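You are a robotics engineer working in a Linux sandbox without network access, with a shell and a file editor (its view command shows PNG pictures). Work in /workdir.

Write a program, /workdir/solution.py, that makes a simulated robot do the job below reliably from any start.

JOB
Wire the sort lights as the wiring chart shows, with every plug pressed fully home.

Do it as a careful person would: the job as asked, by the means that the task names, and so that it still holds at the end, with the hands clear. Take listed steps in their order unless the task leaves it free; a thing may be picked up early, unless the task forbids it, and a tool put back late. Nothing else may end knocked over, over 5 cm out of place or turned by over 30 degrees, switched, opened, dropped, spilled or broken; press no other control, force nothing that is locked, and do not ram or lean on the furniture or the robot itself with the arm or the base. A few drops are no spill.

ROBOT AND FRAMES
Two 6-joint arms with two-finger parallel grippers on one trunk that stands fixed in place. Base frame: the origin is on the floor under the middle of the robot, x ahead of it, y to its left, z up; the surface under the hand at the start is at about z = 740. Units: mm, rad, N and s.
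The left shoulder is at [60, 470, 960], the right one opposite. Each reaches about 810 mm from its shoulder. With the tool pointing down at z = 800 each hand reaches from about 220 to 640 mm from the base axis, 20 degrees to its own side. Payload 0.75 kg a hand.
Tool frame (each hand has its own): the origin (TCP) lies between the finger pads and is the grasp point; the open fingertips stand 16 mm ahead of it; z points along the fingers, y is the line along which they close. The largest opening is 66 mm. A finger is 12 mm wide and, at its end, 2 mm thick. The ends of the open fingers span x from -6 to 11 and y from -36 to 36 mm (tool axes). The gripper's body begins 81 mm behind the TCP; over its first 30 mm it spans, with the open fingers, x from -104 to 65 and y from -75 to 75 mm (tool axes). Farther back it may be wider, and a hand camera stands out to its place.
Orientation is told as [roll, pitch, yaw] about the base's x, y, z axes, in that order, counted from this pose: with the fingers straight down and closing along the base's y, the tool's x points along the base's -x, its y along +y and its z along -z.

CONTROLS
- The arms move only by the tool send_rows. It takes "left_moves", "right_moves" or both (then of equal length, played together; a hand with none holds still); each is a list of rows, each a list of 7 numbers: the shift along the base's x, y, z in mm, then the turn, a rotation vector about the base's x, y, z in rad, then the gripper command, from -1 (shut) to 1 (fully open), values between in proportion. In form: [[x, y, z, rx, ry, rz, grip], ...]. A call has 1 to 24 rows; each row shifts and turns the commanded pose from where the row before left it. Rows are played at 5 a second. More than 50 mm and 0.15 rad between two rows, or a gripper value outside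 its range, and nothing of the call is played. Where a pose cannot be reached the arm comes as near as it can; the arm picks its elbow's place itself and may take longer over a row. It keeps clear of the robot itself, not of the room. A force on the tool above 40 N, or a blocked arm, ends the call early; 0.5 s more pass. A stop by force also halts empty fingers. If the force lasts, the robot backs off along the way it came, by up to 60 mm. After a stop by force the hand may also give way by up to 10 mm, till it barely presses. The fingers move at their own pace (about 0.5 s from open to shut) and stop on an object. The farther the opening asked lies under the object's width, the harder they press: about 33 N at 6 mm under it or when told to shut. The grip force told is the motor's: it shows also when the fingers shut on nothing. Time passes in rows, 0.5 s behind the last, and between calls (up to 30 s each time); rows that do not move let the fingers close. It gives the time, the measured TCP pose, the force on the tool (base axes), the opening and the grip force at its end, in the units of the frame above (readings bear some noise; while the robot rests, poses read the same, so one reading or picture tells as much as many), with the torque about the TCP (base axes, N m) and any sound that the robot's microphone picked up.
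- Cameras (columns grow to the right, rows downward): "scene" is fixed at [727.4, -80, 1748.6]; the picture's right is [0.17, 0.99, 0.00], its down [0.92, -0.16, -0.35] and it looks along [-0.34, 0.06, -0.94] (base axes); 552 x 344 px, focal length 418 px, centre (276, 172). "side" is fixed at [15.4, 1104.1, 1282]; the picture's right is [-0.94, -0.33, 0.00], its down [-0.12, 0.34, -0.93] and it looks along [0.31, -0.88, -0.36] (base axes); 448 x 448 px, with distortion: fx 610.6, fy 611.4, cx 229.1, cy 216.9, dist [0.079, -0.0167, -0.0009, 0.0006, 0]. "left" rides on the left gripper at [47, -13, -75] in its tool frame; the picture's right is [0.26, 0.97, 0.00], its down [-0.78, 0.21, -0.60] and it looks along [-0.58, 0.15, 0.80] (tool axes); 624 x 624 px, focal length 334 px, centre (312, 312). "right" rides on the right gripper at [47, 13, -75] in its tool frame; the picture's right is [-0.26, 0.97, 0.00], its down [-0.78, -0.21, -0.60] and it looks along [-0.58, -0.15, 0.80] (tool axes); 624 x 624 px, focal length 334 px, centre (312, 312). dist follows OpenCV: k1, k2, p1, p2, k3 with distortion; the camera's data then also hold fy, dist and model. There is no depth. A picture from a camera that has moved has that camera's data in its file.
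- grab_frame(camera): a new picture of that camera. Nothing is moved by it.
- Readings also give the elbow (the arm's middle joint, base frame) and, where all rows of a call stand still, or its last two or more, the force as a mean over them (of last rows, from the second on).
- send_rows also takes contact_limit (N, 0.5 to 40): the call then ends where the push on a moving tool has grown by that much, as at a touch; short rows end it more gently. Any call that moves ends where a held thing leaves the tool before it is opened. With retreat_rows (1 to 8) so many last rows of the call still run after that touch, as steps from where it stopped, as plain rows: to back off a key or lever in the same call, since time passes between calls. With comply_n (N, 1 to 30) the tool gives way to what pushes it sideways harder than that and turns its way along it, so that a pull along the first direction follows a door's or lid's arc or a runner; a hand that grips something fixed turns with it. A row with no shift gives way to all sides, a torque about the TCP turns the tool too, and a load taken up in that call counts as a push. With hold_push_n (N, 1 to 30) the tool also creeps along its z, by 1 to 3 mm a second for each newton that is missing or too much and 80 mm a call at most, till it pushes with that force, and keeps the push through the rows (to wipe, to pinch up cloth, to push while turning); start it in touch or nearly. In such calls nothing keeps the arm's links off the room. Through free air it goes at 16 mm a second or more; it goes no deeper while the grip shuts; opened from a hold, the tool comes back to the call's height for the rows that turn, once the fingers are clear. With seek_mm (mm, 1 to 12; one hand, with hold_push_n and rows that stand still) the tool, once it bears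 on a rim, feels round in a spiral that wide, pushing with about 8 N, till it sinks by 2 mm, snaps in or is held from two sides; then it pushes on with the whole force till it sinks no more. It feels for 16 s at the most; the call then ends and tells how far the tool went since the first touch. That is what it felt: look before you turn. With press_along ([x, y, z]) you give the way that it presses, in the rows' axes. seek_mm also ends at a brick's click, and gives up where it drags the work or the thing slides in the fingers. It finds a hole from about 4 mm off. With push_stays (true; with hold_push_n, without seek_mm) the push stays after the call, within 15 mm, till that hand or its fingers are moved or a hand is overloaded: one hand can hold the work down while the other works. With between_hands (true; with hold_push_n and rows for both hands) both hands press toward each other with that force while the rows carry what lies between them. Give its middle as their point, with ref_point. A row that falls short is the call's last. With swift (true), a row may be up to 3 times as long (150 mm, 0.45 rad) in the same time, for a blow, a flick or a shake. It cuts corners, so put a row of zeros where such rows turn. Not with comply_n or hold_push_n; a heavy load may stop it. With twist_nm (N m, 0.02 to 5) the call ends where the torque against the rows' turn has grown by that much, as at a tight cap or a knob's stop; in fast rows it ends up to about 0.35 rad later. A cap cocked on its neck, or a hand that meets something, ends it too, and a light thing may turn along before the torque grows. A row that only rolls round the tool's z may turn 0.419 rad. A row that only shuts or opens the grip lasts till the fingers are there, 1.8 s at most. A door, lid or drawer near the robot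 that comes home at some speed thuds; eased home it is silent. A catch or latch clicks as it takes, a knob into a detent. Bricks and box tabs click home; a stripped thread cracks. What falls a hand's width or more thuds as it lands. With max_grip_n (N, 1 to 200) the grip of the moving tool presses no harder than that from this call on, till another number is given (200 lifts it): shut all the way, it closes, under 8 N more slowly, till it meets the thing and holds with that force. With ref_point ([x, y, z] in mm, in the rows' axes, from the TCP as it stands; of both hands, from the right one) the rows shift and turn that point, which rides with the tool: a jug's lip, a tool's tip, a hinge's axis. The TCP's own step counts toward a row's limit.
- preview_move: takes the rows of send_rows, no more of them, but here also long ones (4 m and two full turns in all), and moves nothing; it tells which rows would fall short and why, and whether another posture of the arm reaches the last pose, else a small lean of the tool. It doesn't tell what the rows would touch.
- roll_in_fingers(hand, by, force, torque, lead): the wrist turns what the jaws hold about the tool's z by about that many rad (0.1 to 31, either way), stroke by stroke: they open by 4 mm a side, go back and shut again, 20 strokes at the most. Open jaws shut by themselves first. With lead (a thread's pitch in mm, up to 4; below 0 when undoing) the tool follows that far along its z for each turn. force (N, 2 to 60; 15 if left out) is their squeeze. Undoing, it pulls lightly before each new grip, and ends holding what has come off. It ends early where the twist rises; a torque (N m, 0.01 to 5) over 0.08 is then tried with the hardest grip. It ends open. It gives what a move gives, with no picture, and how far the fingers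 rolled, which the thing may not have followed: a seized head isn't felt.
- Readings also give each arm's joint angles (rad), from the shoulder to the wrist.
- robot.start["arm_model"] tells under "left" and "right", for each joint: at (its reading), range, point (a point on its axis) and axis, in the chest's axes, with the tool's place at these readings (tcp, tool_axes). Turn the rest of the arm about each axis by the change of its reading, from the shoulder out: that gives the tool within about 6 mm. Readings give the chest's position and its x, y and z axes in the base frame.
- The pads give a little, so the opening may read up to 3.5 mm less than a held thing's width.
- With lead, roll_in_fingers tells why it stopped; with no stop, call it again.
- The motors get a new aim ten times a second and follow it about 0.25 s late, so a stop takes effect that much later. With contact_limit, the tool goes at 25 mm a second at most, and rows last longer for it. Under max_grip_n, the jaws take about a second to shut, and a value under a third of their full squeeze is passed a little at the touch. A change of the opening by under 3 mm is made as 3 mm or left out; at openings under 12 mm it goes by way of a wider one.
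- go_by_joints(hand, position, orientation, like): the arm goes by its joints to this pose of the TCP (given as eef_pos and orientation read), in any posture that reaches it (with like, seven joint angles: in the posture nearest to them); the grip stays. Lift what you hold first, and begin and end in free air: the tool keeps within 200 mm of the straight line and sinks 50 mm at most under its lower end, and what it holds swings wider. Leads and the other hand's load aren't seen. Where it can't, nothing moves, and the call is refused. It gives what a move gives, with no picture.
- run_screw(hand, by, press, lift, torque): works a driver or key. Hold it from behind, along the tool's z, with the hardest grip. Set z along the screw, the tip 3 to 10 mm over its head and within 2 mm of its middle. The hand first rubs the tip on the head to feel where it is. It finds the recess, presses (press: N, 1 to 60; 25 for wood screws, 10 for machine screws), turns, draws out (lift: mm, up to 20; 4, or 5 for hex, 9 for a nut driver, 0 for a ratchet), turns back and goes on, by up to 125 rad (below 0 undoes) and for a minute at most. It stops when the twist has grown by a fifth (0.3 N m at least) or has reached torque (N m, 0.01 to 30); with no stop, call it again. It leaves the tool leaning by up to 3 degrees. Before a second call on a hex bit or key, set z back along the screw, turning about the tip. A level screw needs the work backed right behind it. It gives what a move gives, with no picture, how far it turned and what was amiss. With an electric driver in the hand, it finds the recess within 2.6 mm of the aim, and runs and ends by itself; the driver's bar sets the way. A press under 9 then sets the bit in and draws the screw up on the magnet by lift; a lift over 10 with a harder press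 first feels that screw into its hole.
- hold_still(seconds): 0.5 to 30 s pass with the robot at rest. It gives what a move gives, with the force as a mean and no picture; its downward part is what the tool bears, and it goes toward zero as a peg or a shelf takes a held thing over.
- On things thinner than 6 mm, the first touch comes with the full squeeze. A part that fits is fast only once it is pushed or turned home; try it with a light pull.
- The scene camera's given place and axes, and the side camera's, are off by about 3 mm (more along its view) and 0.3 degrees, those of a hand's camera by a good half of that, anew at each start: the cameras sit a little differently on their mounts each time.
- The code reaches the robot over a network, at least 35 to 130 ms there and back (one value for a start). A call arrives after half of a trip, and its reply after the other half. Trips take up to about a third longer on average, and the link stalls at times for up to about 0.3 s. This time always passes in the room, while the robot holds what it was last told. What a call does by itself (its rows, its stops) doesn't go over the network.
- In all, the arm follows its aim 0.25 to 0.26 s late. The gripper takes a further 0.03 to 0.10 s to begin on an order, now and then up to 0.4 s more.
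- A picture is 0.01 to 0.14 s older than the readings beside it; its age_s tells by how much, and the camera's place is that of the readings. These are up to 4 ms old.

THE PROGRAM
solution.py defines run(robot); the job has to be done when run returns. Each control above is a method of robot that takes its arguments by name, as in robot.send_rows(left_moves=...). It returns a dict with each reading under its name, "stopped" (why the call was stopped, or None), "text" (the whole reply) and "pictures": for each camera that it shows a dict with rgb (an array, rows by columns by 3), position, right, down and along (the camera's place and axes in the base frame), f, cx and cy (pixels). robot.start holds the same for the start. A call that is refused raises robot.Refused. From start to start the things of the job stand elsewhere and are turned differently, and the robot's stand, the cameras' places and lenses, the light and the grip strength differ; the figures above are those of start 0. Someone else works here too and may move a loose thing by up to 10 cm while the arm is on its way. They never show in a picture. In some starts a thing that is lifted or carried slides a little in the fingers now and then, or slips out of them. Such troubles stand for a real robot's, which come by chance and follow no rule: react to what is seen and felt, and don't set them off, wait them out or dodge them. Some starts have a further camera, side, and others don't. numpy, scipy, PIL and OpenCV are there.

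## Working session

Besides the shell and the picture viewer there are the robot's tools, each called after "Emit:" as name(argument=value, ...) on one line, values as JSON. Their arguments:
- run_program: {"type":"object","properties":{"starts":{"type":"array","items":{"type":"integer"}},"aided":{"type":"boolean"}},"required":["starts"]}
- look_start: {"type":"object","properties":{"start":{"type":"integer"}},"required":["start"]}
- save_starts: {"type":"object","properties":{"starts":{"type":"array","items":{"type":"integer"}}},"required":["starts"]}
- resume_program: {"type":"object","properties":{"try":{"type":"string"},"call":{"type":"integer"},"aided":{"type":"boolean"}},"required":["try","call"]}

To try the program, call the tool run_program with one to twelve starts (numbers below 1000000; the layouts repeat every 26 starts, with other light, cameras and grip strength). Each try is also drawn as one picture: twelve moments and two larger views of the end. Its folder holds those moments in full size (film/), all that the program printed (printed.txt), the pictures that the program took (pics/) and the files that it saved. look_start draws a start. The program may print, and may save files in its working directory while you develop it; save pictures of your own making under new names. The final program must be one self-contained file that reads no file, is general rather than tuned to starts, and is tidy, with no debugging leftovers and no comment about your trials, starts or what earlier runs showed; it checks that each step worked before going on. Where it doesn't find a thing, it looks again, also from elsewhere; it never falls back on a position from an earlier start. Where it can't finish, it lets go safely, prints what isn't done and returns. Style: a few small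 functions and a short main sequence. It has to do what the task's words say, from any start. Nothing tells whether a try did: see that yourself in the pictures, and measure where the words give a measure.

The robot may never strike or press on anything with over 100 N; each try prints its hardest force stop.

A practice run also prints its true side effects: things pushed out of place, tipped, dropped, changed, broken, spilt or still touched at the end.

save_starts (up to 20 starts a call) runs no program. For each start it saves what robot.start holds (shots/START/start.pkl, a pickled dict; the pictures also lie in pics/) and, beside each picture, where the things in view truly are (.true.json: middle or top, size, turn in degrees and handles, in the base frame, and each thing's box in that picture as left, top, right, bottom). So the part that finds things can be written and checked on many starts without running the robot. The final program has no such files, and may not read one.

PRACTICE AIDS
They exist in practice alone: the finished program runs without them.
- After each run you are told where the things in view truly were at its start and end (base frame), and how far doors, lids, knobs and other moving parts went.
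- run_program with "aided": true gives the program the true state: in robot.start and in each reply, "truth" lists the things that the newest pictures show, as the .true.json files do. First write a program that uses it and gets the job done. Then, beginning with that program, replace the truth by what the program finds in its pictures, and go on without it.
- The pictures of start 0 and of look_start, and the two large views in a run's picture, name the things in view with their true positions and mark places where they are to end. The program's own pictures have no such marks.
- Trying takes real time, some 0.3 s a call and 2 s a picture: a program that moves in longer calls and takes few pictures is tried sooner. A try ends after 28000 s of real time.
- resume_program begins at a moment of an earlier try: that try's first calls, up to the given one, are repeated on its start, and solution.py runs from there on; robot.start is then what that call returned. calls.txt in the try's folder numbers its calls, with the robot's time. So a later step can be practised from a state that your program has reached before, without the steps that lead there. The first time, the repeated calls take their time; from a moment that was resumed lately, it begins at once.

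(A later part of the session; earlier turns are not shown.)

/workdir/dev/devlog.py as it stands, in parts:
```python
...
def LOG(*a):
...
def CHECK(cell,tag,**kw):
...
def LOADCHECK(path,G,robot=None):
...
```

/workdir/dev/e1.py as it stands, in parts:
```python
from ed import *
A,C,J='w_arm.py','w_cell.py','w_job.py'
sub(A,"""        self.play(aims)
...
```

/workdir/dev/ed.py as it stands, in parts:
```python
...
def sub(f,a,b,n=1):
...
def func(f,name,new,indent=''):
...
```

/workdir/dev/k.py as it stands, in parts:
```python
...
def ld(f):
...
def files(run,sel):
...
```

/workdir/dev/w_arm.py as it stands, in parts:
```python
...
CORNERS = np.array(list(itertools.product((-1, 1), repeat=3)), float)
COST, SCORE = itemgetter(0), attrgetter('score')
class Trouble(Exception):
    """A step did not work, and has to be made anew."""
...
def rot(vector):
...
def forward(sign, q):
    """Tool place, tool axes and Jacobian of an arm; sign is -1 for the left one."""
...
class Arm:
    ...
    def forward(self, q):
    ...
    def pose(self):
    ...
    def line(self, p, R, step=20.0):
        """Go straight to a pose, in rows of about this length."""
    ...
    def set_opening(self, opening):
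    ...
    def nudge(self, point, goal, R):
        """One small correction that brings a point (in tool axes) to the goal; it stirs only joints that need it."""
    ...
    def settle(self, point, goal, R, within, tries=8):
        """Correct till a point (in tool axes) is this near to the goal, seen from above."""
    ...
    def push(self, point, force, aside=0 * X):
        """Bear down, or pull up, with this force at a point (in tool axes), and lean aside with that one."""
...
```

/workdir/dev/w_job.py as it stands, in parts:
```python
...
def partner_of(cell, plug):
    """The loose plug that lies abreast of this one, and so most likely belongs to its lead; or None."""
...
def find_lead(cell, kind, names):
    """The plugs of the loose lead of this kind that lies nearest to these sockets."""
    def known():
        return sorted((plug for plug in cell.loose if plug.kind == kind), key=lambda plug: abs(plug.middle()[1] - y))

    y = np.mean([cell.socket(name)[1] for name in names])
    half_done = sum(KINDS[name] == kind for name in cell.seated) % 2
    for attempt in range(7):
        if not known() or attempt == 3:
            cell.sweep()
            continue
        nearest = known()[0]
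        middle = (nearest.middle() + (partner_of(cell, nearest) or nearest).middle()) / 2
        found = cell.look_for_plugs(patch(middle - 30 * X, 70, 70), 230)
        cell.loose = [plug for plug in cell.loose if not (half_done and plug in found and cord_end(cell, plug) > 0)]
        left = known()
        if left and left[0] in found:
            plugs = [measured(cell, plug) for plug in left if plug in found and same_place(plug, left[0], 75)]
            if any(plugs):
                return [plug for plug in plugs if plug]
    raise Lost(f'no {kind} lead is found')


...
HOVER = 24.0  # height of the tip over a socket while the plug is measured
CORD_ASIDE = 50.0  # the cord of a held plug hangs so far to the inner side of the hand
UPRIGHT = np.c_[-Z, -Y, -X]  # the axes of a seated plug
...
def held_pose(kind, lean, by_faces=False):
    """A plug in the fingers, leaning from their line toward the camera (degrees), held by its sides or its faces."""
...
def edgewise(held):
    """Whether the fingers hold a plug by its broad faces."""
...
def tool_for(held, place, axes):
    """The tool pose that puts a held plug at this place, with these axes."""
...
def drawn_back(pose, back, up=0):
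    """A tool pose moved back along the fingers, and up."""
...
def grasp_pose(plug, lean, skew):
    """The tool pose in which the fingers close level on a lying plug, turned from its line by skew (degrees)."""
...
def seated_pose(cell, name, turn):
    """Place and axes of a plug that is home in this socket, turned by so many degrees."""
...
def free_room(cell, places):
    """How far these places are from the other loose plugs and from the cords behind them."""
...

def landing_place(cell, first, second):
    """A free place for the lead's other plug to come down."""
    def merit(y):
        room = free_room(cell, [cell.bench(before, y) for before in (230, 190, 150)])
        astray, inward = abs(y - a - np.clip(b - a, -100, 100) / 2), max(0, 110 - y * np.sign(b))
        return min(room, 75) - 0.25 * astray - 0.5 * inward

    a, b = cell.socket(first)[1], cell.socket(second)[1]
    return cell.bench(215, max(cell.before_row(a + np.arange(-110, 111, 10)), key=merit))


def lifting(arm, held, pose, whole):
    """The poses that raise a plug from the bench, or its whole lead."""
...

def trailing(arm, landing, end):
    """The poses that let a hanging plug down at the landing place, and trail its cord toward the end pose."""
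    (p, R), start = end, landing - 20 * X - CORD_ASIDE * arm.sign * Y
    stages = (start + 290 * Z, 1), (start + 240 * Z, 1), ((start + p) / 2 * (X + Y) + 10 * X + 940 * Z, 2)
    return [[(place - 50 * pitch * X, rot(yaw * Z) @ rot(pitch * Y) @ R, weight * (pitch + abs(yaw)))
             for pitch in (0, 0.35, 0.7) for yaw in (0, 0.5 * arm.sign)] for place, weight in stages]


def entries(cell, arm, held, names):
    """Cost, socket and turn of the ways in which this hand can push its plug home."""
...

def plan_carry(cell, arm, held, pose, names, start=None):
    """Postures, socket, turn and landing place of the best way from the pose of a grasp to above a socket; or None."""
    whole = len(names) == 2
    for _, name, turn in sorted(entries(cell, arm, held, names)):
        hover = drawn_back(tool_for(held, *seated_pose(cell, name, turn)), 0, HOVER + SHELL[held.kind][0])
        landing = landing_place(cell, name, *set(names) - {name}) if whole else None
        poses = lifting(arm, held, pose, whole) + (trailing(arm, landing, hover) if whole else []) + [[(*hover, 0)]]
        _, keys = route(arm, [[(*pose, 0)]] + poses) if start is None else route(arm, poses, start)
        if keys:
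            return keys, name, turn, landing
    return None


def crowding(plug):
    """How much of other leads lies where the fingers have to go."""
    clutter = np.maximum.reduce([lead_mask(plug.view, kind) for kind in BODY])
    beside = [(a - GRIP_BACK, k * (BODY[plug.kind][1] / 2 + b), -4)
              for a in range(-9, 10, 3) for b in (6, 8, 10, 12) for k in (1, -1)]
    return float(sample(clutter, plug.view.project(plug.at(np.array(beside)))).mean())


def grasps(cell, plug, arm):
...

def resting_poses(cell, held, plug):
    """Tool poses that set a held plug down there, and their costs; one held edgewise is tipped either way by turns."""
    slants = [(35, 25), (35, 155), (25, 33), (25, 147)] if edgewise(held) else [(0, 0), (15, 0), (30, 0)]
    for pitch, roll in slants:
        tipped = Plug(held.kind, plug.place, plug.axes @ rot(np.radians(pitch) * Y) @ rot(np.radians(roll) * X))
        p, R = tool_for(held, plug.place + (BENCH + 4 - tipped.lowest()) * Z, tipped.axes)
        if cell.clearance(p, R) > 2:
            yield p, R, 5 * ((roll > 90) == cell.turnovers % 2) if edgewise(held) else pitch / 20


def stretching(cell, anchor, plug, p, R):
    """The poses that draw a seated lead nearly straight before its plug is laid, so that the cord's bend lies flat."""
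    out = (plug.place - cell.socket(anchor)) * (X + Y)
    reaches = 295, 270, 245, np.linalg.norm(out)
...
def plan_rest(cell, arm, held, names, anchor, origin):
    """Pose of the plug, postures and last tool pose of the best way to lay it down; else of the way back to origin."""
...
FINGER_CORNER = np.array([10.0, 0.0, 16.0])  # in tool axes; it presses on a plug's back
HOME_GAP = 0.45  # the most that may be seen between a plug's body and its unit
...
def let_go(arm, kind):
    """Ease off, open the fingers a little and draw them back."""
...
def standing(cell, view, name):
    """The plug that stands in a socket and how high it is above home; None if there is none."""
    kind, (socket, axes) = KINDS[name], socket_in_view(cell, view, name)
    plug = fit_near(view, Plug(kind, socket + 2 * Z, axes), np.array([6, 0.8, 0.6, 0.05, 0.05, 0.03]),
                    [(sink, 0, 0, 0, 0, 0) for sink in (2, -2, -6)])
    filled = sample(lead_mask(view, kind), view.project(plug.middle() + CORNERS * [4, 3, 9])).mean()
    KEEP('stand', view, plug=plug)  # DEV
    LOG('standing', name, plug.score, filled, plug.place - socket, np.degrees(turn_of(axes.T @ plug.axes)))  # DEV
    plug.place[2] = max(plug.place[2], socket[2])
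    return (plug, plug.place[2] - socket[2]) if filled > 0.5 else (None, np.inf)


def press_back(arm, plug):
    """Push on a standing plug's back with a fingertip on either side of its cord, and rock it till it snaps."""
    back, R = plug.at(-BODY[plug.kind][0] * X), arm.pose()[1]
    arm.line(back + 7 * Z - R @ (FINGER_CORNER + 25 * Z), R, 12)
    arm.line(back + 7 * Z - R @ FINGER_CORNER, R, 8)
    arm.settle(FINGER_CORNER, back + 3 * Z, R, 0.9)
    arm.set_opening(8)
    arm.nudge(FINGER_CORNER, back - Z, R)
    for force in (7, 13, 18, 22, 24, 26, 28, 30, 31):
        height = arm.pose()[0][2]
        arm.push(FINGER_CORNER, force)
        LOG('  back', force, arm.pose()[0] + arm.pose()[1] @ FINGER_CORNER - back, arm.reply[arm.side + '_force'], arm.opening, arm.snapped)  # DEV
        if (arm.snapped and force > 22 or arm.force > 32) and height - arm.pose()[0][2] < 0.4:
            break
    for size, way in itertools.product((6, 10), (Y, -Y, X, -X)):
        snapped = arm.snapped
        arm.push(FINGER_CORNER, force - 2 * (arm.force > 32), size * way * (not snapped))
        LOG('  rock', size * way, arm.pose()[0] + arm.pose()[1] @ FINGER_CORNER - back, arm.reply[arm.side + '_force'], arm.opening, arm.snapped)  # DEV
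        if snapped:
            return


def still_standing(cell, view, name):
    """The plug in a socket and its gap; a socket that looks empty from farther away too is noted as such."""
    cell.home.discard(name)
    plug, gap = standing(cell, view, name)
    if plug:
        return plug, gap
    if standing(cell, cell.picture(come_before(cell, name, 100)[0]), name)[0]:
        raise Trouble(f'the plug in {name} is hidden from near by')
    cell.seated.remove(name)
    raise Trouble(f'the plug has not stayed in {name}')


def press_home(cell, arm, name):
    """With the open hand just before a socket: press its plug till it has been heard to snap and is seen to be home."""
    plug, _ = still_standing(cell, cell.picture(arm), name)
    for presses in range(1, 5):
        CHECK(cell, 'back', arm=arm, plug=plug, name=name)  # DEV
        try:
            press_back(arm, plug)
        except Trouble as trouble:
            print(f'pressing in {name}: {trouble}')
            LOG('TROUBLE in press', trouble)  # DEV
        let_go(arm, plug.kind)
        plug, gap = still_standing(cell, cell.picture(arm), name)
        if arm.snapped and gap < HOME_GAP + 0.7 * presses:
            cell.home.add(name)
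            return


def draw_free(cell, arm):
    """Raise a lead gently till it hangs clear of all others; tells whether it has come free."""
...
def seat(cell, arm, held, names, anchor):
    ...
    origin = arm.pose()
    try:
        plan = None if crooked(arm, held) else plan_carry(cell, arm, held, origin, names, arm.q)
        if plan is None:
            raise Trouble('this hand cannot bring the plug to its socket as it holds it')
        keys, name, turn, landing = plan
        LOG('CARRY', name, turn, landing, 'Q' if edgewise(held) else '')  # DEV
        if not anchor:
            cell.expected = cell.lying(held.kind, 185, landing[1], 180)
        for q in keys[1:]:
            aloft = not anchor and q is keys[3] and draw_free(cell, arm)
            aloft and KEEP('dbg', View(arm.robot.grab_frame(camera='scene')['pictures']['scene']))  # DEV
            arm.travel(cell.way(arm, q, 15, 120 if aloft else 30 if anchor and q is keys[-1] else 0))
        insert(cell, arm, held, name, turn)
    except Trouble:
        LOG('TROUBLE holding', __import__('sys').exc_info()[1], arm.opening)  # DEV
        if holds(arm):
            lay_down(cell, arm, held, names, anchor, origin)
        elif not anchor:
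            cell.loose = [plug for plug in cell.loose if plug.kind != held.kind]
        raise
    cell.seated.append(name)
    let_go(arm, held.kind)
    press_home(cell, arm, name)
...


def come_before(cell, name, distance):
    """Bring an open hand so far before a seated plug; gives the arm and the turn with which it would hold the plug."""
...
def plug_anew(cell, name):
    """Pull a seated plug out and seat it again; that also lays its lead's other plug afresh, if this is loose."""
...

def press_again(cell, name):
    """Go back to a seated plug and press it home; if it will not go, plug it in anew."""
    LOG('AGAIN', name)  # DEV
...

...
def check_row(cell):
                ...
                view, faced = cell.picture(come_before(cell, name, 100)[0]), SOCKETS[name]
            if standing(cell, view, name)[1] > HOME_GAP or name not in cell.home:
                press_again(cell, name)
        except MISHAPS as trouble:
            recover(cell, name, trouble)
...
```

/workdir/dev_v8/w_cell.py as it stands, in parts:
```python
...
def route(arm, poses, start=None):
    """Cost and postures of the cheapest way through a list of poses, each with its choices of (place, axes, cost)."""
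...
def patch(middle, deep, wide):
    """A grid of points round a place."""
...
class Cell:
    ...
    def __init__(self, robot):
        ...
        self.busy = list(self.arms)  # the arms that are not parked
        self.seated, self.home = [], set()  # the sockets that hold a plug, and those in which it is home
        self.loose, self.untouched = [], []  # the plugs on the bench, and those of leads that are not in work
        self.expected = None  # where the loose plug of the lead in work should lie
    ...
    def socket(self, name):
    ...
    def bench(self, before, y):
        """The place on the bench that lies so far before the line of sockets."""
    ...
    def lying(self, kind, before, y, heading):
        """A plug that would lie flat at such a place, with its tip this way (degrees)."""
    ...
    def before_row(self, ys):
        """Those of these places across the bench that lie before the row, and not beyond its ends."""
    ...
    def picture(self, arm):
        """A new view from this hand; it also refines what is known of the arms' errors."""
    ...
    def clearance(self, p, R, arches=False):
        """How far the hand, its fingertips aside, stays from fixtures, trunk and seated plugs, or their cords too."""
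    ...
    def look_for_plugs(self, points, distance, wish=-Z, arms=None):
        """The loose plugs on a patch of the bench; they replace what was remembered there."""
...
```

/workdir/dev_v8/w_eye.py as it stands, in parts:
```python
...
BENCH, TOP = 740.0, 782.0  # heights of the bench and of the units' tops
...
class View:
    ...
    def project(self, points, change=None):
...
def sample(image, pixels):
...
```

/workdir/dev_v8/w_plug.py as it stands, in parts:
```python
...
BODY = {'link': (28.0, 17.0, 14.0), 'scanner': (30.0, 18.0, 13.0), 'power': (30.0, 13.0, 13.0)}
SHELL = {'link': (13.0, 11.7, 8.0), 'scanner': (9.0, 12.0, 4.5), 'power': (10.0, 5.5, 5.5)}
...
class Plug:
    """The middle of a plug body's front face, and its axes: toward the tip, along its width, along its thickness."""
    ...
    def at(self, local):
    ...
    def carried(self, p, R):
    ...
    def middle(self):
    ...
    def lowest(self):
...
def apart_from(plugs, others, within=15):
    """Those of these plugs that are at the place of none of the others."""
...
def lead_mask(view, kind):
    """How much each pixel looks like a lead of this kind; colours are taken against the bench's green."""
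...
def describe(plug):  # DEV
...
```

```bash
cd /workdir && awk '/SEATED POWER DC/{f=1} f{print}' runs/040_start132/log.txt | grep -a "KEEP\|standing\|AGAIN\|ANEW\|TROUBLE\|HEARD\|back\|pull" | cut -c1-150 | sed -n '18,100p'; grep -a -B3 "SEATED SCANNER DATA 928" runs/040_start132/log.txt
```

```text
standing A IN 0.68 1.00 [-0.127 0.065 -0.283] [-0.72 -0.26 -0.15]
KEEP 103 stand
standing CONTROLLER OUT 0.66 1.00 [-0.26 0.12 -0.34] [-0.61 -0.51 -0.06]
KEEP 104 stand
standing CONTROLLER DATA 0.62 1.00 [0.14 0.37 -0.18] [-0.81 1.28 1.53]
KEEP 105 stand
standing CONTROLLER DC 0.64 1.00 [-0.23 0.59 -0.09] [-1.11 -0.62 0.02]
KEEP 106 stand
standing SCANNER DATA 0.53 0.88 [-0.37 0.27 0.66] [0.81 -0.94 -1.00]
AGAIN SCANNER DATA
KEEP 107 stand
standing SCANNER DATA 0.46 0.94 [-0.03 0.20 2.92] [-1.32 -0.49 -0.67]
KEEP 108 stand
standing SCANNER DATA 0.52 0.97 [-0.21 -0.05 3.08] [-1.43 -1.09 -0.94]
CHECK 929 back 1075.80
  back 7 [-1.48 -0.39 -2.41] [-2.3, 3.0, 11.5] 8.50 False
  back 13 [-1.92 -0.31 -3.03] [-1.9, 2.3, 17.0] 8.50 False
  back 18 [-2.27 -0.12 -3.54] [-6.4, 3.0, 23.6] 8.50 False
  back 22 [-2.25 -0.06 -3.66] [-3.7, 2.0, 29.0] 8.20 False
  back 24 [-2.28 -0.02 -3.79] [-5.2, 3.3, 32.1] 8.50 False
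KEEP 109 stand
standing SCANNER DATA 0.47 0.99 [-1.12 0.10 0.09] [0.24 -2.92 -0.11]
CHECK 954 back 1099.60
  back 7 [0.03 -0.04 0.64] [-2.8, 1.6, 9.6] 8.80 False
  back 13 [0.140 -0.161 0.247] [1.0, 0.0, 17.1] 8.80 False
  back 18 [0.080 -0.095 0.127] [0.0, 0.5, 20.5] 8.80 False
  back 22 [0.196 -0.126 0.032] [0.4, 0.2, 26.2] 8.80 False
  back 24 [0.268 -0.190 -0.171] [0.4, 0.2, 29.8] 8.80 False
  back 26 [0.34 -0.21 -0.27] [-1.2, 1.4, 32.9] 8.50 False
KEEP 110 stand
standing SCANNER DATA -0.00 0.00 [0.00 0.00 2.00] [0.000 0.000 0.000]
KEEP 111 stand
standing SCANNER DATA 0.56 0.88 [-0.33 0.32 0.54] [0.89 -0.69 -0.81]
TROUBLE the plug in SCANNER DATA is hidden from near by
KEEP 112 stand
standing POWER DC 0.54 1.00 [-0.22 0.14 0.57] [0.11 -0.54 -0.03]
AGAIN POWER DC
KEEP 113 stand
standing POWER DC 0.59 1.00 [-0.09 -0.17 -0.59] [-1.56 -0.41 -0.00]
KEEP 114 stand
standing POWER DC 0.55 1.00 [-0.20 0.04 -0.60] [-1.12 -0.51 0.04]
CHECK 987 back 1130.50
  back 7 [1.32 -0.13 0.64] [-1.7, 0.3, 8.9] 8.20 True
  back 13 [0.91 -0.37 0.01] [-3.9, 1.1, 18.7] 8.20 True
  back 18 [1.07 -0.31 -0.31] [-6.4, 1.0, 25.7] 8.20 True
  back 22 [1.10 -0.23 -0.44] [-5.5, 1.4, 30.6] 8.20 True
  back 24 [1.24 -0.35 -0.65] [-7.8, 2.2, 33.5] 8.20 True
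KEEP 115 stand
standing POWER DC 0.58 1.00 [-0.28 0.33 0.08] [0.70 -0.47 -0.09]
KEEP 116 stand
standing BUZZER IN 0.56 1.00 [-0.241 -0.177 0.007] [-0.37 -0.05 0.34]
KEEP 117 stand
standing D OUT 0.59 1.00 [-0.45 0.17 0.17] [-0.93 -0.98 1.93]
KEEP 118 stand
standing D IN 0.64 1.00 [-0.35 0.27 -0.12] [2.23 -0.03 0.58]
KEEP 119 stand
standing C OUT 0.60 1.00 [-0.23 -0.66 0.35] [0.89 0.13 -1.60]
KEEP 120 stand
standing C IN 0.53 1.00 [-0.15 0.33 -0.11] [0.57 0.27 0.83]
KEEP 121 stand
standing B OUT 0.61 1.00 [-0.128 -0.097 -0.081] [-0.37 -0.20 0.82]
KEEP 122 stand
standing B IN 0.61 1.00 [-0.33 0.51 0.06] [-0.63 -0.16 -0.59]
KEEP 123 stand
standing A OUT 0.53 1.00 [-0.07 0.45 -0.41] [0.005 0.062 -0.070]
KEEP 124 stand
standing A IN 0.70 1.00 [-0.13 0.40 -0.32] [-0.53 -0.32 0.05]
KEEP 125 stand
standing CONTROLLER OUT 0.62 1.00 [-0.27 0.19 -0.37] [-0.48 -0.49 -0.04]
KEEP 126 stand
standing CONTROLLER DATA 0.72 1.00 [-0.10 0.42 0.10] [-0.77 0.76 1.99]
KEEP 127 stand
standing CONTROLLER DC 0.66 1.00 [-0.38 0.92 -0.05] [-1.86 -0.97 -0.42]
KEEP 128 stand
standing SCANNER DATA 0.53 0.88 [-0.30 0.31 0.46] [0.86 -0.72 -0.80]
AGAIN SCANNER DATA
KEEP 129 stand
standing SCANNER DATA 0.45 0.85 [-0.39 0.45 0.39] [-0.57 -0.96 -0.42]
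CHECK 1024 back 1172.70
  back 7 [1.14 0.09 -0.08] [-2.6, 1.6, 10.3] 8.50 False
  back 13 [1.29 0.10 -0.40] [-3.1, 1.3, 17.5] 8.20 False
  back 18 [1.46 0.16 -0.61] [-2.9, 1.3, 23.7] 8.20 False
  back 22 [1.50 0.20 -0.93] [-5.2, 2.9, 30.3] 8.20 False
socket SCANNER DATA [0.13 -1.20 0.24] [0.059 0.043 0.184]
KEEP 82 stand
standing SCANNER DATA 0.51 0.95 [-0.66 -0.66 -1.20] [1.1 -5.1 0.7]
SEATED SCANNER DATA 928.00
```

```bash
cd /workdir/dev && python3 k.py -c 3 -s 520 040_start132 106-111
```

```text
(no output)
```

View /workdir/dev/a.png

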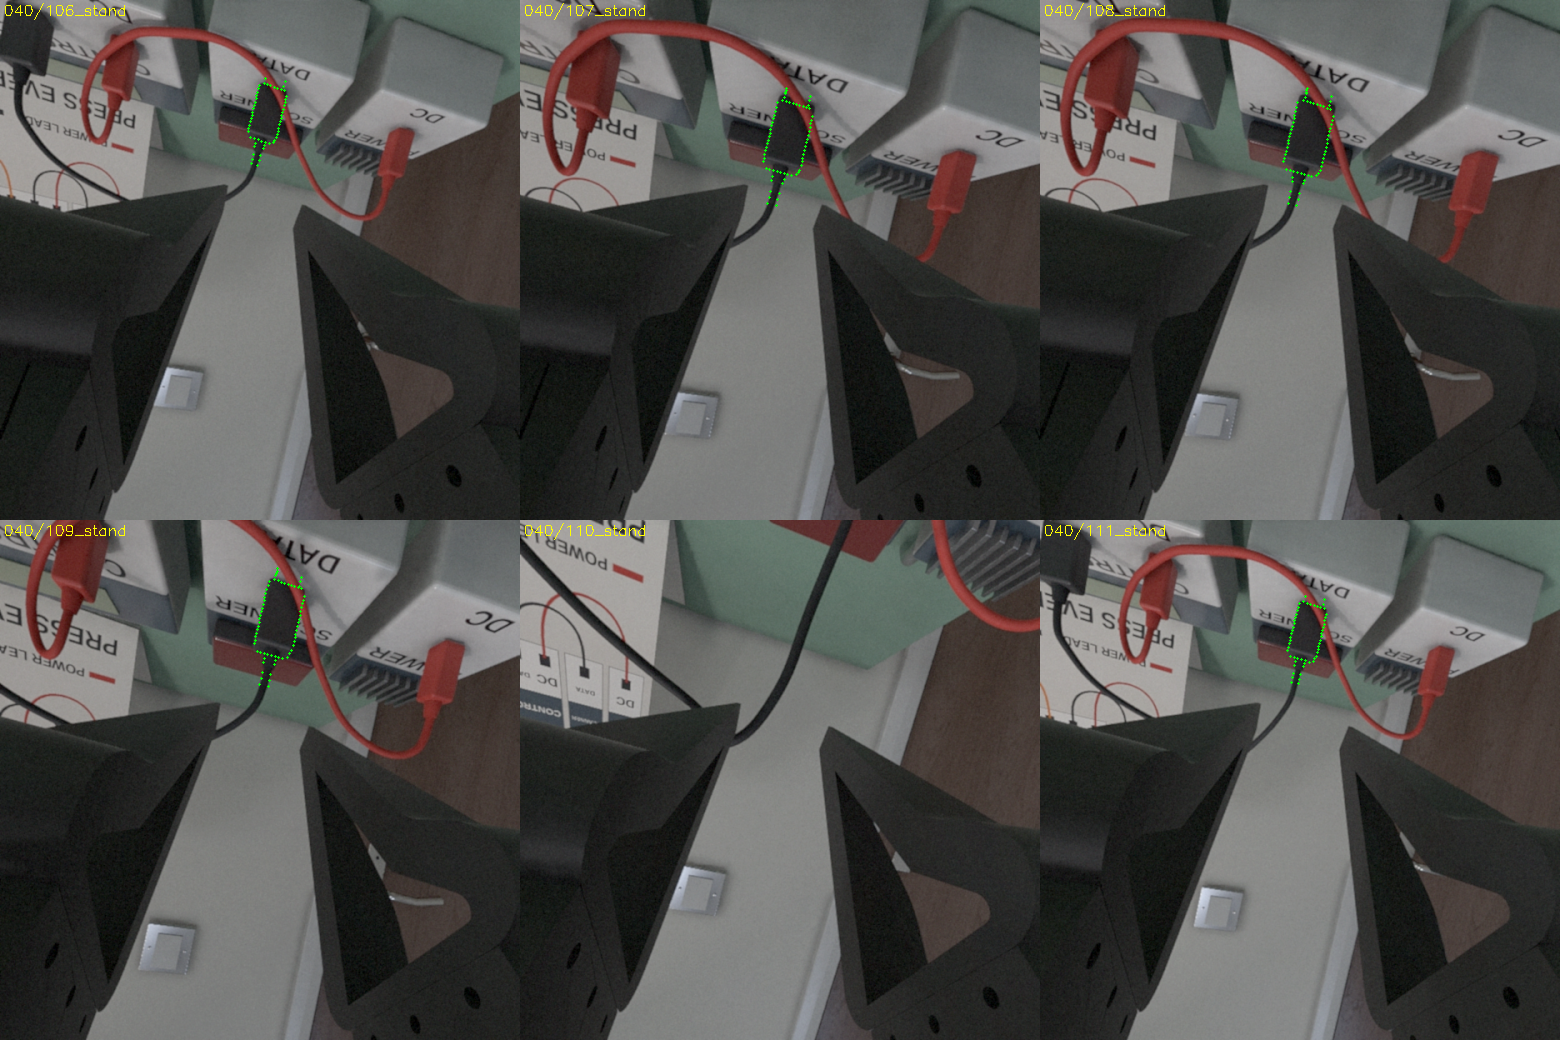

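```bash
cd /workdir && awk '/CHECK 929 back/{f=1} f{print; n++} n>62{exit}' runs/040_start132/log.txt | cut -c1-150; cat dev/ed.py
```

```text
CHECK 929 back 1075.80
follow left 2 [528.2 331.4 852.7] [0.45 0.39 2.18 0.77 -0.51 -0.43] [0.002 -0.006 0.001 0.011 0.005 -0.009] 1077.40
follow left 4 [548.9 331.4 838.7] [0.42 0.47 2.10 0.73 -0.50 -0.41] [0.003 -0.004 0.002 0.003 0.005 -0.001] 1078.80
  settle [-1.05 -1.20 4.47]
  settle [-0.05 -1.04 0.17]
  settle [-0.37 1.22 -0.82]
  settle [-0.38 1.36 -1.22]
  settle [0.05 0.24 -1.98]
  back 7 [-1.48 -0.39 -2.41] [-2.3, 3.0, 11.5] 8.50 False
  back 13 [-1.92 -0.31 -3.03] [-1.9, 2.3, 17.0] 8.50 False
  back 18 [-2.27 -0.12 -3.54] [-6.4, 3.0, 23.6] 8.50 False
  back 22 [-2.25 -0.06 -3.66] [-3.7, 2.0, 29.0] 8.20 False
  back 24 [-2.28 -0.02 -3.79] [-5.2, 3.3, 32.1] 8.50 False
  rock [0.0 6.0 0.0] [-2.47 0.67 -3.62] [-2.6, -3.4, 30.3] 9.20 False
  rock [-0.0 -6.0 -0.0] [-2.55 -0.32 -3.73] [-2.8, 7.4, 32.4] 8.20 False
  rock [6.0 0.0 0.0] [-2.18 -0.22 -3.74] [-10.0, 2.7, 27.8] 8.50 False
  rock [-6.0 -0.0 -0.0] [-2.14 0.09 -3.56] [5.3, 1.5, 32.4] 8.50 False
  rock [0.0 10.0 0.0] [-2.22 1.42 -3.49] [-1.4, -6.6, 30.1] 9.50 False
  rock [-0.0 -10.0 -0.0] [-1.70 -0.02 -3.53] [-5.9, 12.7, 33.3] 7.80 False
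  rock [10.0 0.0 0.0] [-1.38 0.12 -3.35] [-11.3, 2.9, 24.7] 8.20 False
  rock [-10.0 -0.0 -0.0] [-1.44 0.19 -3.59] [3.9, 2.1, 35.5] 8.20 False
  row 41 76 0.94 [-0.03 0.39 0.40] [0.109 0.035 0.121]
socket SCANNER DATA [0.12 -0.80 -0.31] [0.101 0.033 0.109]
KEEP 109 stand
standing SCANNER DATA 0.47 0.99 [-1.12 0.10 0.09] [0.24 -2.92 -0.11]
CHECK 954 back 1099.60
jump left [530.0 332.0 851.0] [0.44 0.38 2.14 0.90 -0.43 -0.56] [-0.001 -0.009 0.002 0.006 0.004 -0.006] 1100.90
follow left 4 [549.8 332.1 835.8] [0.42 0.46 2.07 0.85 -0.42 -0.53] [0.003 -0.004 0.001 -0.001 -0.001 0.003] 1102.30
  settle [-0.5 -1.4 5.6]
  settle [1.10 0.23 0.92]
  settle [0.48 0.47 -0.38]
  back 7 [0.03 -0.04 0.64] [-2.8, 1.6, 9.6] 8.80 False
  back 13 [0.140 -0.161 0.247] [1.0, 0.0, 17.1] 8.80 False
  back 18 [0.080 -0.095 0.127] [0.0, 0.5, 20.5] 8.80 False
  back 22 [0.196 -0.126 0.032] [0.4, 0.2, 26.2] 8.80 False
  back 24 [0.268 -0.190 -0.171] [0.4, 0.2, 29.8] 8.80 False
  back 26 [0.34 -0.21 -0.27] [-1.2, 1.4, 32.9] 8.50 False
  rock [0.0 6.0 0.0] [0.31 0.24 -0.48] [-2.1, -4.0, 32.4] 8.80 False
  rock [-0.0 -6.0 -0.0] [0.58 -0.35 -0.19] [-1.4, 7.0, 32.9] 8.20 False
  rock [6.0 0.0 0.0] [0.99 -0.34 0.03] [-5.0, 1.0, 27.7] 8.50 False
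  rock [-6.0 -0.0 -0.0] [0.96 -0.12 -0.19] [5.3, 1.1, 34.5] 8.80 False
  rock [0.0 10.0 0.0] [1.09 0.59 -0.40] [0.2, -6.5, 33.7] 9.90 False
  rock [-0.0 -10.0 -0.0] [0.85 -0.68 -0.08] [-2.1, 10.0, 31.9] 8.20 False
  rock [10.0 0.0 0.0] [1.04 -0.48 -0.09] [-10.2, 2.7, 28.7] 8.20 False
  rock [-10.0 -0.0 -0.0] [1.17 -0.58 -0.39] [-0.5, 1.9, 38.6] 8.20 False
  row 0 3 0.00 [0.000 0.000 0.000] [0.000 0.000 0.000]
KEEP 110 stand
standing SCANNER DATA -0.00 0.00 [0.00 0.00 2.00] [0.000 0.000 0.000]
jump left [466.0 332.3 876.0] [0.54 0.20 2.39 0.88 -0.56 -0.47] [-0.005 -0.011 -0.002 -0.001 0.011 -0.005] 1125.30
  row 50 92 1.22 [0.05 0.43 0.12] [0.054 0.034 0.220]
socket SCANNER DATA [0.06 -1.13 0.00] [0.048 0.035 0.203]
KEEP 111 stand
standing SCANNER DATA 0.56 0.88 [-0.33 0.32 0.54] [0.89 -0.69 -0.81]
TROUBLE the plug in SCANNER DATA is hidden from near by
jump left [465.4 422.8 876.0] [0.22 0.14 2.51 0.32 -0.51 -0.15] [0.001 -0.007 -0.000 0.000 0.004 -0.000] 1129.30
  row 37 61 1.90 [-0.15 0.72 0.19] [0.053 0.075 0.221]
socket POWER DC [0.33 -1.43 0.07] [0.049 0.071 0.211]
KEEP 112 stand
standing POWER DC 0.54 1.00 [-0.22 0.14 0.57] [0.11 -0.54 -0.03]
AGAIN POWER DC
jump left [507.0 423.0 848.1] [0.19 0.32 2.36 0.25 -0.54 -0.10] [0.001 -0.009 0.002 -0.007 0.009 0.003] 1130.50
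  row 27 46 1.30 [-0.21 0.79 0.08] [0.072 0.030 0.112]
socket POWER DC [0.26 -1.07 -0.01] [0.066 0.031 0.110]
import re
def sub(f,a,b,n=1):
    s=open(f).read(); assert s.count(a)>=1,(f,a); s=s.replace(a,b) if n==0 else s.replace(a,b,n); open(f,'w').write(s)
def func(f,name,new,indent=''):
    s=open(f).read()
    m=re.search(r'^'+indent+r'def '+name+r'\(.*?(?=^'+(indent+r'def |^class |^def ' if indent else r'def |^class |^[A-Z_]+ = ')+r'|\Z)',s,re.S|re.M); assert m,name
    tail=re.search(r'\n*\Z',m.group(0)).group(0)
    open(f,'w').write(s[:m.start()]+new.strip('\n')+tail+s[m.end():])
```

```bash
cd /workdir && rm -rf dev_v9 && mkdir dev_v9 && cp dev/w_*.py dev_v9/ && cd dev && cat > p.py <<'EOF'
from ed import *
f='w_job.py'
sub(f,"""        found = cell.look_for_plugs(patch(middle - 30 * X, 70, 70), 230)
""","""        points = np.vstack([patch(middle - 40 * X, 70, 70), patch(nearest.middle(), 25, 25)])
        found = cell.look_for_plugs(points, 230 + 25 * (attempt % 4))
""")
func(f,'landing_place','''
def dragged(cell, landing, name, share):
    """The place on the bench that lies this share of the way from a landing place to a socket."""
    return landing + share * (cell.socket(name) - landing) * (X + Y)


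def landing_place(cell, first, second):
    """A free place for the lead's other plug to come down, and to be dragged a little toward the first socket."""
    def merit(landing):
        places = [dragged(cell, landing, first, share) for share in (0, 0.2, 0.4)]
        y = places[1][1]
        astray, inward = abs(y - a - np.clip(b - a, -100, 100) / 2), max(0, 110 - y * np.sign(b))
        return min(free_room(cell, places), 75) - 0.25 * astray - 0.5 * inward

    a, b = cell.socket(first)[1], cell.socket(second)[1]
    return max((cell.bench(235, y) for y in cell.before_row(a + np.arange(-150, 151, 10))), key=merit)
''')
func(f,'trailing','''
def trailing(arm, start, end):
    """The poses that let a hanging plug down from above a place, and trail its cord toward the end pose."""
    p, R = end
    stages = (start + 290 * Z, 1), (start + 240 * Z, 1), ((start + p) / 2 * (X + Y) + 10 * X + 940 * Z, 2)
    return [[(place - 50 * pitch * X, rot(yaw * Z) @ rot(pitch * Y) @ R, weight * (pitch + abs(yaw)))
             for pitch in (0, 0.35, 0.7) for yaw in (0, 0.5 * arm.sign)] for place, weight in stages]
''')
func(f,'plan_carry','''
def plan_carry(cell, arm, held, pose, names, start=None):
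    """Postures, socket, turn and landing place of the best way from the pose of a grasp to above a socket; or None."""
    def way(between):
        poses = lifting(arm, held, pose, whole) + between + [[(*hover, 0)]]
        return route(arm, [[(*pose, 0)]] + poses) if start is None else route(arm, poses, start)

    def way_with_cord_at(side):
        cost, keys = way(trailing(arm, landing - side * arm.sign * CORD_ASIDE * Y, hover))
        roll = (keys[3] - keys[2])[[3, 5]].sum() if keys else 0  # the cord falls to the side to which the hand rolls
        return cost + 9 * (roll * side < 0), keys

    whole = len(names) == 2
    for _, name, turn in sorted(entries(cell, arm, held, names)):
        hover = drawn_back(tool_for(held, *seated_pose(cell, name, turn)), 0, HOVER + SHELL[held.kind][0])
        landing = landing_place(cell, name, *set(names) - {name}) if whole else None
        _, keys = min(map(way_with_cord_at, (1, -1)), key=COST) if whole else way([])
        if keys:
            return keys, name, turn, landing
    return None
''')
sub(f,"CORD_ASIDE = 50.0  # the cord of a held plug hangs so far to the inner side of the hand","CORD_ASIDE = 60.0  # the cord of a plug that is held upright hangs so far to its side")
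sub(f,"cell.expected = cell.lying(held.kind, 185, landing[1], 180)","cell.expected = cell.lying(held.kind, 180, dragged(cell, landing, name, 0.25)[1], 180)")
func(f,'press_back','''
def press_back(arm, plug, gap, R):
    """Push on a standing plug's back with a fingertip on either side of its cord, and rock it till it snaps."""
    def height():
        p, A = arm.pose()
        return (p + A @ FINGER_CORNER - back)[2] + gap

    def press(force, aside=0 * X):
        if height() < -5:
            raise Trouble('the fingers have slid off the plug')
        arm.push(FINGER_CORNER, force, aside)

    back = plug.at(-BODY[plug.kind][0] * X)
    arm.line(back + 7 * Z - R @ (FINGER_CORNER + 25 * Z), R, 12)
    arm.line(back + 7 * Z - R @ FINGER_CORNER, R, 8)
    arm.settle(FINGER_CORNER, back + 3 * Z, R, 0.9)
    arm.set_opening(8)
    arm.nudge(FINGER_CORNER, back - Z, R)
    for force in (7, 13, 18, 22, 24, 26, 28, 30, 31):
        before = height()
        press(force)
        LOG('  back', force, arm.pose()[0] + arm.pose()[1] @ FINGER_CORNER - back, arm.reply[arm.side + '_force'], arm.opening, arm.snapped)  # DEV
        if (arm.snapped and force > 22 or arm.force > 32) and before - height() < 0.4:
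            break
    for size, way in itertools.product((6, 10), (Y, -Y, X, -X)):
        snapped = arm.snapped
        press(force - 2 * (arm.force > 32), size * way * (not snapped))
        LOG('  rock', size * way, arm.pose()[0] + arm.pose()[1] @ FINGER_CORNER - back, arm.reply[arm.side + '_force'], arm.opening, arm.snapped)  # DEV
        if snapped:
            return
''')
sub(f,"""    cell.seated.remove(name)
    raise Trouble(f'the plug has not stayed""","""    del cell.seated[name]
    raise Trouble(f'the plug has not stayed""")
func(f,'press_home','''
def press_home(cell, arm, name):
    """With the open hand just before a socket: press its plug till it has been heard to snap and is seen to be home."""
    (plug, gap), R = still_standing(cell, cell.picture(arm), name), arm.pose()[1]
    for presses in range(1, 5):
        CHECK(cell, 'back', arm=arm, plug=plug, name=name)  # DEV
        try:
            press_back(arm, plug, gap, R)
        except Trouble as trouble:
            print(f'pressing in {name}: {trouble}')
            LOG('TROUBLE in press', trouble)  # DEV
        cell.seated[name] = arm.snapped
        let_go(arm, plug.kind)
        plug, gap = still_standing(cell, cell.picture(arm), name)
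        if arm.snapped and gap < HOME_GAP + 0.7 * presses:
            cell.home.add(name)
            return
''')
sub(f,"    cell.seated.append(name)\n","    cell.seated[name] = arm.snapped\n")
sub(f,"    cell.seated.remove(name)\n    cell.untouched","    del cell.seated[name]\n    cell.untouched")
func(f,'press_again','''
def press_again(cell, name, gap):
    """Go back to a plug that was seen with this gap and press it home; if it will not go, plug it in anew."""
    LOG('AGAIN', name)  # DEV
    arm, _ = come_before(cell, name, 50)
    arm.snapped = cell.seated[name] and min(gap, standing(cell, cell.picture(arm), name)[1]) < 2.5
    press_home(cell, arm, name)
    if name not in cell.home:
        plug_anew(cell, name)
''')
sub(f,"""            if standing(cell, view, name)[1] > HOME_GAP or name not in cell.home:
                press_again(cell, name)
""","""            _, gap = standing(cell, view, name)
            if gap > HOME_GAP or name not in cell.home:
                press_again(cell, name, gap)
""")
func(f,'resting_poses','''
def resting_poses(cell, held, plug):
    """Tool poses that set a held plug down there, and their costs; one held edgewise is tipped either way by turns."""
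    slants = [(pitch, 0, pitch / 20) for pitch in (0, 15, 30)]
    if edgewise(held):
        slants = [(pitch, 90 + way * tip, cost + 5 * ((way > 0) == cell.turnovers % 2))
                  for pitch, tip, cost in ((35, 65, 0), (25, 57, 0), (12, 50, 8), (12, 42, 16)) for way in (-1, 1)]
    for pitch, roll, cost in slants:
        tipped = Plug(held.kind, plug.place, plug.axes @ rot(np.radians(pitch) * Y) @ rot(np.radians(roll) * X))
        p, R = tool_for(held, plug.place + (BENCH + 4 - tipped.lowest()) * Z, tipped.axes)
        if cell.clearance(p, R) > 2:
            yield p, R, cost
''')
sub('w_cell.py',"        self.seated, self.home = [], set()  # the sockets that hold a plug, and those in which it is home\n","        self.seated = {}  # the sockets that hold a plug, and whether that was heard to snap in\n        self.home = set()  # those in which it has been pressed and seen to be home\n")
EOF
PYTHONPATH=. python3 p.py; grep -n "seated" w_*.py devlog.py | grep -v "seated_pose" | cut -c1-170; cat t_lay.py | head -40; cat devlog.py
```

```text
w_cell.py:67:        self.seated = {}  # the sockets that hold a plug, and whether that was heard to snap in
w_cell.py:95:        view.bench, view.change = self.eyes[arm.side].bench, self.survey.update(view, arm.sign, arm.q, self.seated)
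w_cell.py:101:        """How far the hand, its fingertips aside, stays from fixtures, trunk and seated plugs, or their cords too."""
w_cell.py:103:        plugs = [(SOCKETS[name] * Y - reach, SOCKETS[name] * Y + reach) for name in self.seated]
w_job.py:4:# Finding the plug that is to be seated next
w_job.py:6:# Where a lead's loose plug is looked for: distance before the row, aside from the seated one, and least merit.
w_job.py:54:    half_done = sum(KINDS[name] == kind for name in cell.seated) % 2
w_job.py:108:UPRIGHT = np.c_[-Z, -Y, -X]  # the axes of a seated plug
w_job.py:387:    """The poses that draw a seated lead nearly straight before its plug is laid, so that the cord's bend lies flat."""
w_job.py:573:    del cell.seated[name]
w_job.py:587:        cell.seated[name] = arm.snapped
w_job.py:634:    cell.seated[name] = arm.snapped
w_job.py:641:    """Bring an open hand so far before a seated plug; gives the arm and the turn with which it would hold the plug."""
w_job.py:655:    """Take a seated plug in this pose, and pull till it is out."""
w_job.py:681:    waiting = [name for name in names if name not in cell.seated]
w_job.py:682:    return waiting, next((name for name in names if name in cell.seated), None)
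w_job.py:697:    """Pull a seated plug out and seat it again; that also lays its lead's other plug afresh, if this is loose."""
w_job.py:703:    del cell.seated[name]
w_job.py:712:    arm.snapped = cell.seated[name] and min(gap, standing(cell, cell.picture(arm), name)[1]) < 2.5
w_job.py:785:    """Look along the seated plugs, and see to those that are not home."""
w_job.py:787:    for name in sorted(cell.seated, key=SOCKETS.get):
import os; os.environ['OFFLINE']='1'
from w_job import *; import json,pickle,glob
for s in range(26):
    st=pickle.load(open(f'/workdir/shots/{s}/start.pkl','rb')); x,y=locate_row(st['pictures']); P={}
    for f in glob.glob(f'/workdir/shots/{s}/pics/*.true.json'):
        for t in json.load(open(f))['things']:
            if t['name'].endswith('plug'): P[(round(t['centre'][1]),round(t['centre'][0]))]=t['name'][0]
    print(s,x,y,'|',' '.join('%s%d,%d'%(P[k],k[0],x-k[1]) for k in sorted(P)))
import numpy as np, pickle, copy, os
_f=[None]; _n=[0]
def fmt(a):
    if isinstance(a,np.ndarray): return '['+' '.join(('%.3f' if np.abs(a).max()<.3 else '%.2f' if np.abs(a).max()<5 else '%.1f')%v for v in a.ravel())+']'
    if isinstance(a,(float,np.floating)): return '%.2f'%a
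    return str(a)
def LOG(*a):
    if os.environ.get('OFFLINE'):
        if os.environ['OFFLINE']=='v': print(*map(fmt,a))
        return
    if _f[0] is None: _f[0]=open('log.txt','w')
    print(*map(fmt,a),file=_f[0],flush=True)
def KEEP(tag,view,**kw):
    if os.environ.get('OFFLINE'): return
    import cv2
    _n[0]+=1; os.makedirs('keep',exist_ok=True); d={k:v for k,v in view.__dict__.items() if k not in('rgb','free','masks','log')}
    d['png']=cv2.imencode('.png',view.rgb.astype(np.uint8))[1]; d['freepng']=cv2.imencode('.png',view.free)[1]
    D=lambda u:{a:b for a,b in u.__dict__.items() if a in('kind','place','axes','score','crowding','ground')}
    kw={k:(D(v) if hasattr(v,'kind') else [D(u) for u in v] if isinstance(v,list) else v) for k,v in kw.items()}
    pickle.dump((tag,d,kw),open('keep/%03d_%s.pkl'%(_n[0],tag),'wb')); LOG('KEEP',_n[0],tag)

# ---- checkpoints: CHECK(cell,tag,**locals) ; resume with dev/resume.txt = run folder name
_G={}; _calls=[0]
def _rec(*a):
    with open('record.pkl','ab') as f: _P(f).dump(a)
class Counted:
    def __init__(s,r):
        s.__dict__['r']=r; np.random.seed(1)
        if os.path.exists('/workdir/dev/record'): _rec('start',None,dict(r.start))
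    def __getattr__(s,k):
        v=getattr(s.r,k)
        if k in('send_rows','go_by_joints','grab_frame','hold_still','preview_move'):
            def f(**kw):
                _calls[0]+=1
                if not os.path.exists('/workdir/dev/record'): return v(**kw)
                try: r=v(**kw)
                except s.r.Refused as e: _rec(k,kw,str(e)); raise
                _rec(k,kw,{a:b for a,b in r.items() if a!='pictures' or k=='grab_frame'}); return r
            return f
        return v
def _rebuild(name): c=_G[name]; return c.__new__(c)
def _grasp(t): return _G['Grasp'](*t)
def _unpng(b):
    import cv2; return cv2.imdecode(b,-1)
def _unpngf(b): return _unpng(b).astype(np.float32)
class _P(pickle.Pickler):
    def persistent_id(s,o): return 'robot' if isinstance(o,Counted) else None
    def reducer_override(s,o):
        import cv2
        if type(o).__name__=='Grasp' and not isinstance(o,type): return _grasp,(tuple(o),)
        if type(o).__name__ in('Cell','Arm','Survey','Plug','View') and not isinstance(o,type):
            d=dict(o.__dict__)
            if 'masks' in d: d['masks']={}
            if 'reply' in d: d['reply']={k:v for k,v in d['reply'].items() if k!='pictures'}
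            return _rebuild,(type(o).__name__,),d
        if isinstance(o,np.ndarray) and o.shape[:2]==(624,624): return (_unpngf if o.dtype==np.float32 else _unpng),(cv2.imencode('.png',o.astype(np.uint8))[1],)
        return NotImplemented
def CHECK(cell,tag,**kw):
    if os.environ.get('OFFLINE'): return
    os.makedirs('check',exist_ok=True)
    _P(open('check/%04d_%s.pkl'%(_calls[0],tag),'wb')).dump((tag,cell,kw)); LOG('CHECK',_calls[0],tag,max(a.reply['time_s'] for a in cell.arms))
def LOADCHECK(path,G,robot=None):
    _G.update(G); u=pickle.Unpickler(open(path,'rb')); u.persistent_load=lambda _:robot
    return u.load()
def RESUME(robot,G):
    import glob
    if robot.start.get('time_s',1)==0: return None
    run,call=open('/workdir/dev/resume.txt').read().split()[:2]
    tag,cell,kw=LOADCHECK(glob.glob(f'/workdir/runs/{run}*/check/{int(call):04d}_*')[-1],G,robot); _calls[0]=int(call); LOG('RESUMED',run,call,tag)
    if os.path.exists('/workdir/dev/after.py'):
        H=dict(G); H.update(kw); H['cell']=cell; exec(open('/workdir/dev/after.py').read(),H)
        if H.get('END'): raise SystemExit
    return cell
```

```bash
cd /workdir/dev && cat > t_fill.py <<'EOF'
from k import *
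rows=[]
for run in sys.argv[1].split(','):
    for f in files(run,['stand']):
        tag,v,kw=ld(f); p=kw['plug']; m=lead_mask(v,p.kind)
        a=sample(m,v.project(p.middle()+CORNERS*[4,3,9])).mean()
        b=sample(m,v.project(p.at(patch(-BODY[p.kind][0]/2*X,11,BODY[p.kind][1]/2-2)))).mean()
        rows.append((f[14:-10],p.kind,round(p.score,2),round(float(a),2),round(float(b),2)))
print(len(rows))
for r in sorted(rows,key=lambda r:min(r[3:])):
    if min(r[3:])<0.76: print(*r)
EOF
python3 t_fill.py 030,032,036,037,039,040
```

```text
1507
040_start132/keep/110 scanner -0.0 0.0 0.0
036_start90/keep/165 scanner 0.51 0.25 0.12
040_start134/keep/016 link 0.25 0.28 0.43
032_start64/keep/143 link 0.31 0.29 0.54
032_start64/keep/142 link 0.3 0.32 0.55
032_start64/keep/144 link 0.27 0.34 0.49
040_start132/keep/140 scanner 0.38 0.62 0.42
040_start134/keep/017 link 0.21 0.42 0.46
039_start102/keep/095 link 0.33 0.5 0.57
039_start102/keep/096 link 0.38 0.5 0.53
039_start102/keep/161 scanner 0.56 0.55 0.68
039_start102/keep/211 scanner 0.57 0.56 0.65
039_start108/keep/105 scanner 0.59 0.56 0.59
037_start90/keep/103 scanner 0.51 0.57 0.85
040_start134/keep/308 scanner 0.61 0.62 0.6
039_start142/keep/103 scanner 0.59 0.61 0.61
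040_start134/keep/309 scanner 0.52 0.62 0.65
030_start57/keep/110 power 0.38 0.63 0.84
039_start101/keep/095 power 0.6 0.63 0.78
040_start134/keep/015 link 0.29 0.78 0.66
040_start134/keep/310 scanner 0.49 0.68 0.67
030_start57/keep/115 power 0.46 0.68 0.84
030_start53/keep/066 link 0.51 0.73 0.86
037_start90/keep/104 scanner 0.56 0.74 0.83
032_start86/keep/093 scanner 0.6 0.75 0.82
032_start86/keep/094 scanner 0.54 0.75 0.82
032_start86/keep/095 scanner 0.54 0.75 0.82
039_start101/keep/117 power 0.62 0.75 0.82
039_start102/keep/258 scanner 0.52 0.75 0.77
040_start134/keep/426 scanner 0.53 0.75 0.78
```

```bash
cd /workdir/dev && cat > p.py <<'EOF'
from ed import *
f='w_job.py'
sub(f,"if filled > 0.5 else (None, np.inf)","if filled + plug.score > 0.85 else (None, np.inf)")
EOF
PYTHONPATH=. python3 p.py; cat t_smoke.py; grep -a -n "CHECK.*step\|^PLAN" ../runs/040_start134/log.txt | awk -F: '$1>3266' | head -4 | cut -c1-150
```

```text
import os; os.environ['OFFLINE']='1'
import ast,sys
src=open('/workdir/solution.py').read(); ast.parse(src)
import subprocess
print(subprocess.run([sys.executable,'-m','pyflakes','/workdir/solution.py'],capture_output=True,text=True).stdout[:600])
3267:CHECK 2283 step 2747.00
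3273:PLAN ['CONTROLLER OUT', 'A IN'] right 88 [485.7 -79.2 748.1] [-124.8 1.9 11.1] 0.74 0.00 [0.76 1.12 0.73 -0.03 1.30 -0.19] 13.83
3292:CHECK 2301 step 2768.70
3298:PLAN ['CONTROLLER OUT', 'A IN'] right 88 [483.1 -79.7 748.6] [-125.0 3.1 11.5] 0.77 0.00 [0.76 1.08 0.81 -0.03 1.24 -0.19] 16.37
```

```bash
cd /workdir/dev && cat > t_rest.py <<'EOF'
import os; os.environ['OFFLINE']='1'
import w_job,time,glob
from w_job import *
tag,cell,kw=LOADCHECK(glob.glob('/workdir/runs/040_start134/check/2283_*')[0],vars(w_job))
arm=cell.arms[1]; arm.q=np.array([0.76,1.12,0.73,-0.03,1.30,-0.19]); arm.reply['right_eef_pos']=forward(1,arm.q)[0]
for lean in (56,72,88,96,104):
    held=held_pose('link',lean,True); t=time.time()
    plug,keys,pose=plan_rest(cell,arm,held,['CONTROLLER OUT','A IN'],None,arm.pose())
    print(lean,plug.middle().round(),describe(held.carried(*pose)).round(),len(keys),round(time.time()-t,1))
f=sorted(glob.glob('/workdir/runs/040_start134/check/*step*'))[0]
tag,cell,kw=LOADCHECK(f,vars(w_job)); arm=cell.arms[1]
plug=min(cell.loose,key=lambda p:abs(p.middle()[1]+49)+abs(p.middle()[0]-435)); cell.untouched=apart_from(cell.loose,[plug,partner_of(cell,plug)])
t=time.time(); r=plan_carry(cell,arm,held_pose('link',56),grasp_pose(plug,56,0),['B OUT','C IN']); print(r[1:],time.time()-t,[arm.forward(q)[0].round() for q in r[0]])
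EOF
python3 t_rest.py
```

```text
56 [395.   4. 747.] [  0.  35. 155.] 2 7.0
72 [395.   4. 747.] [  0.  35. 155.] 2 5.7
88 [395.   4. 747.] [  0.  12. 140.] 2 5.4
96 [395.   4. 747.] [ -0.  12. 140.] 2 5.1
104 [395.   4. 747.] [ -0.  12. 132.] 2 4.1
('B OUT', 0, array([ 322.29147637, -171.38863789,  740.        ])) 0.6664042472839355 [array([424., -51., 756.]), array([418., -52., 816.]), array([ 384.,  -58., 1000.]), array([ 322., -111., 1030.]), array([ 322., -111.,  980.]), array([446., -66., 940.]), array([550., -21., 843.])]
```

```bash
cd /workdir && python3 dev/build.py && df -h /workdir | tail -1
```

```text
1828 lines
/dev/vda        252G   24G   58G  30% /
```

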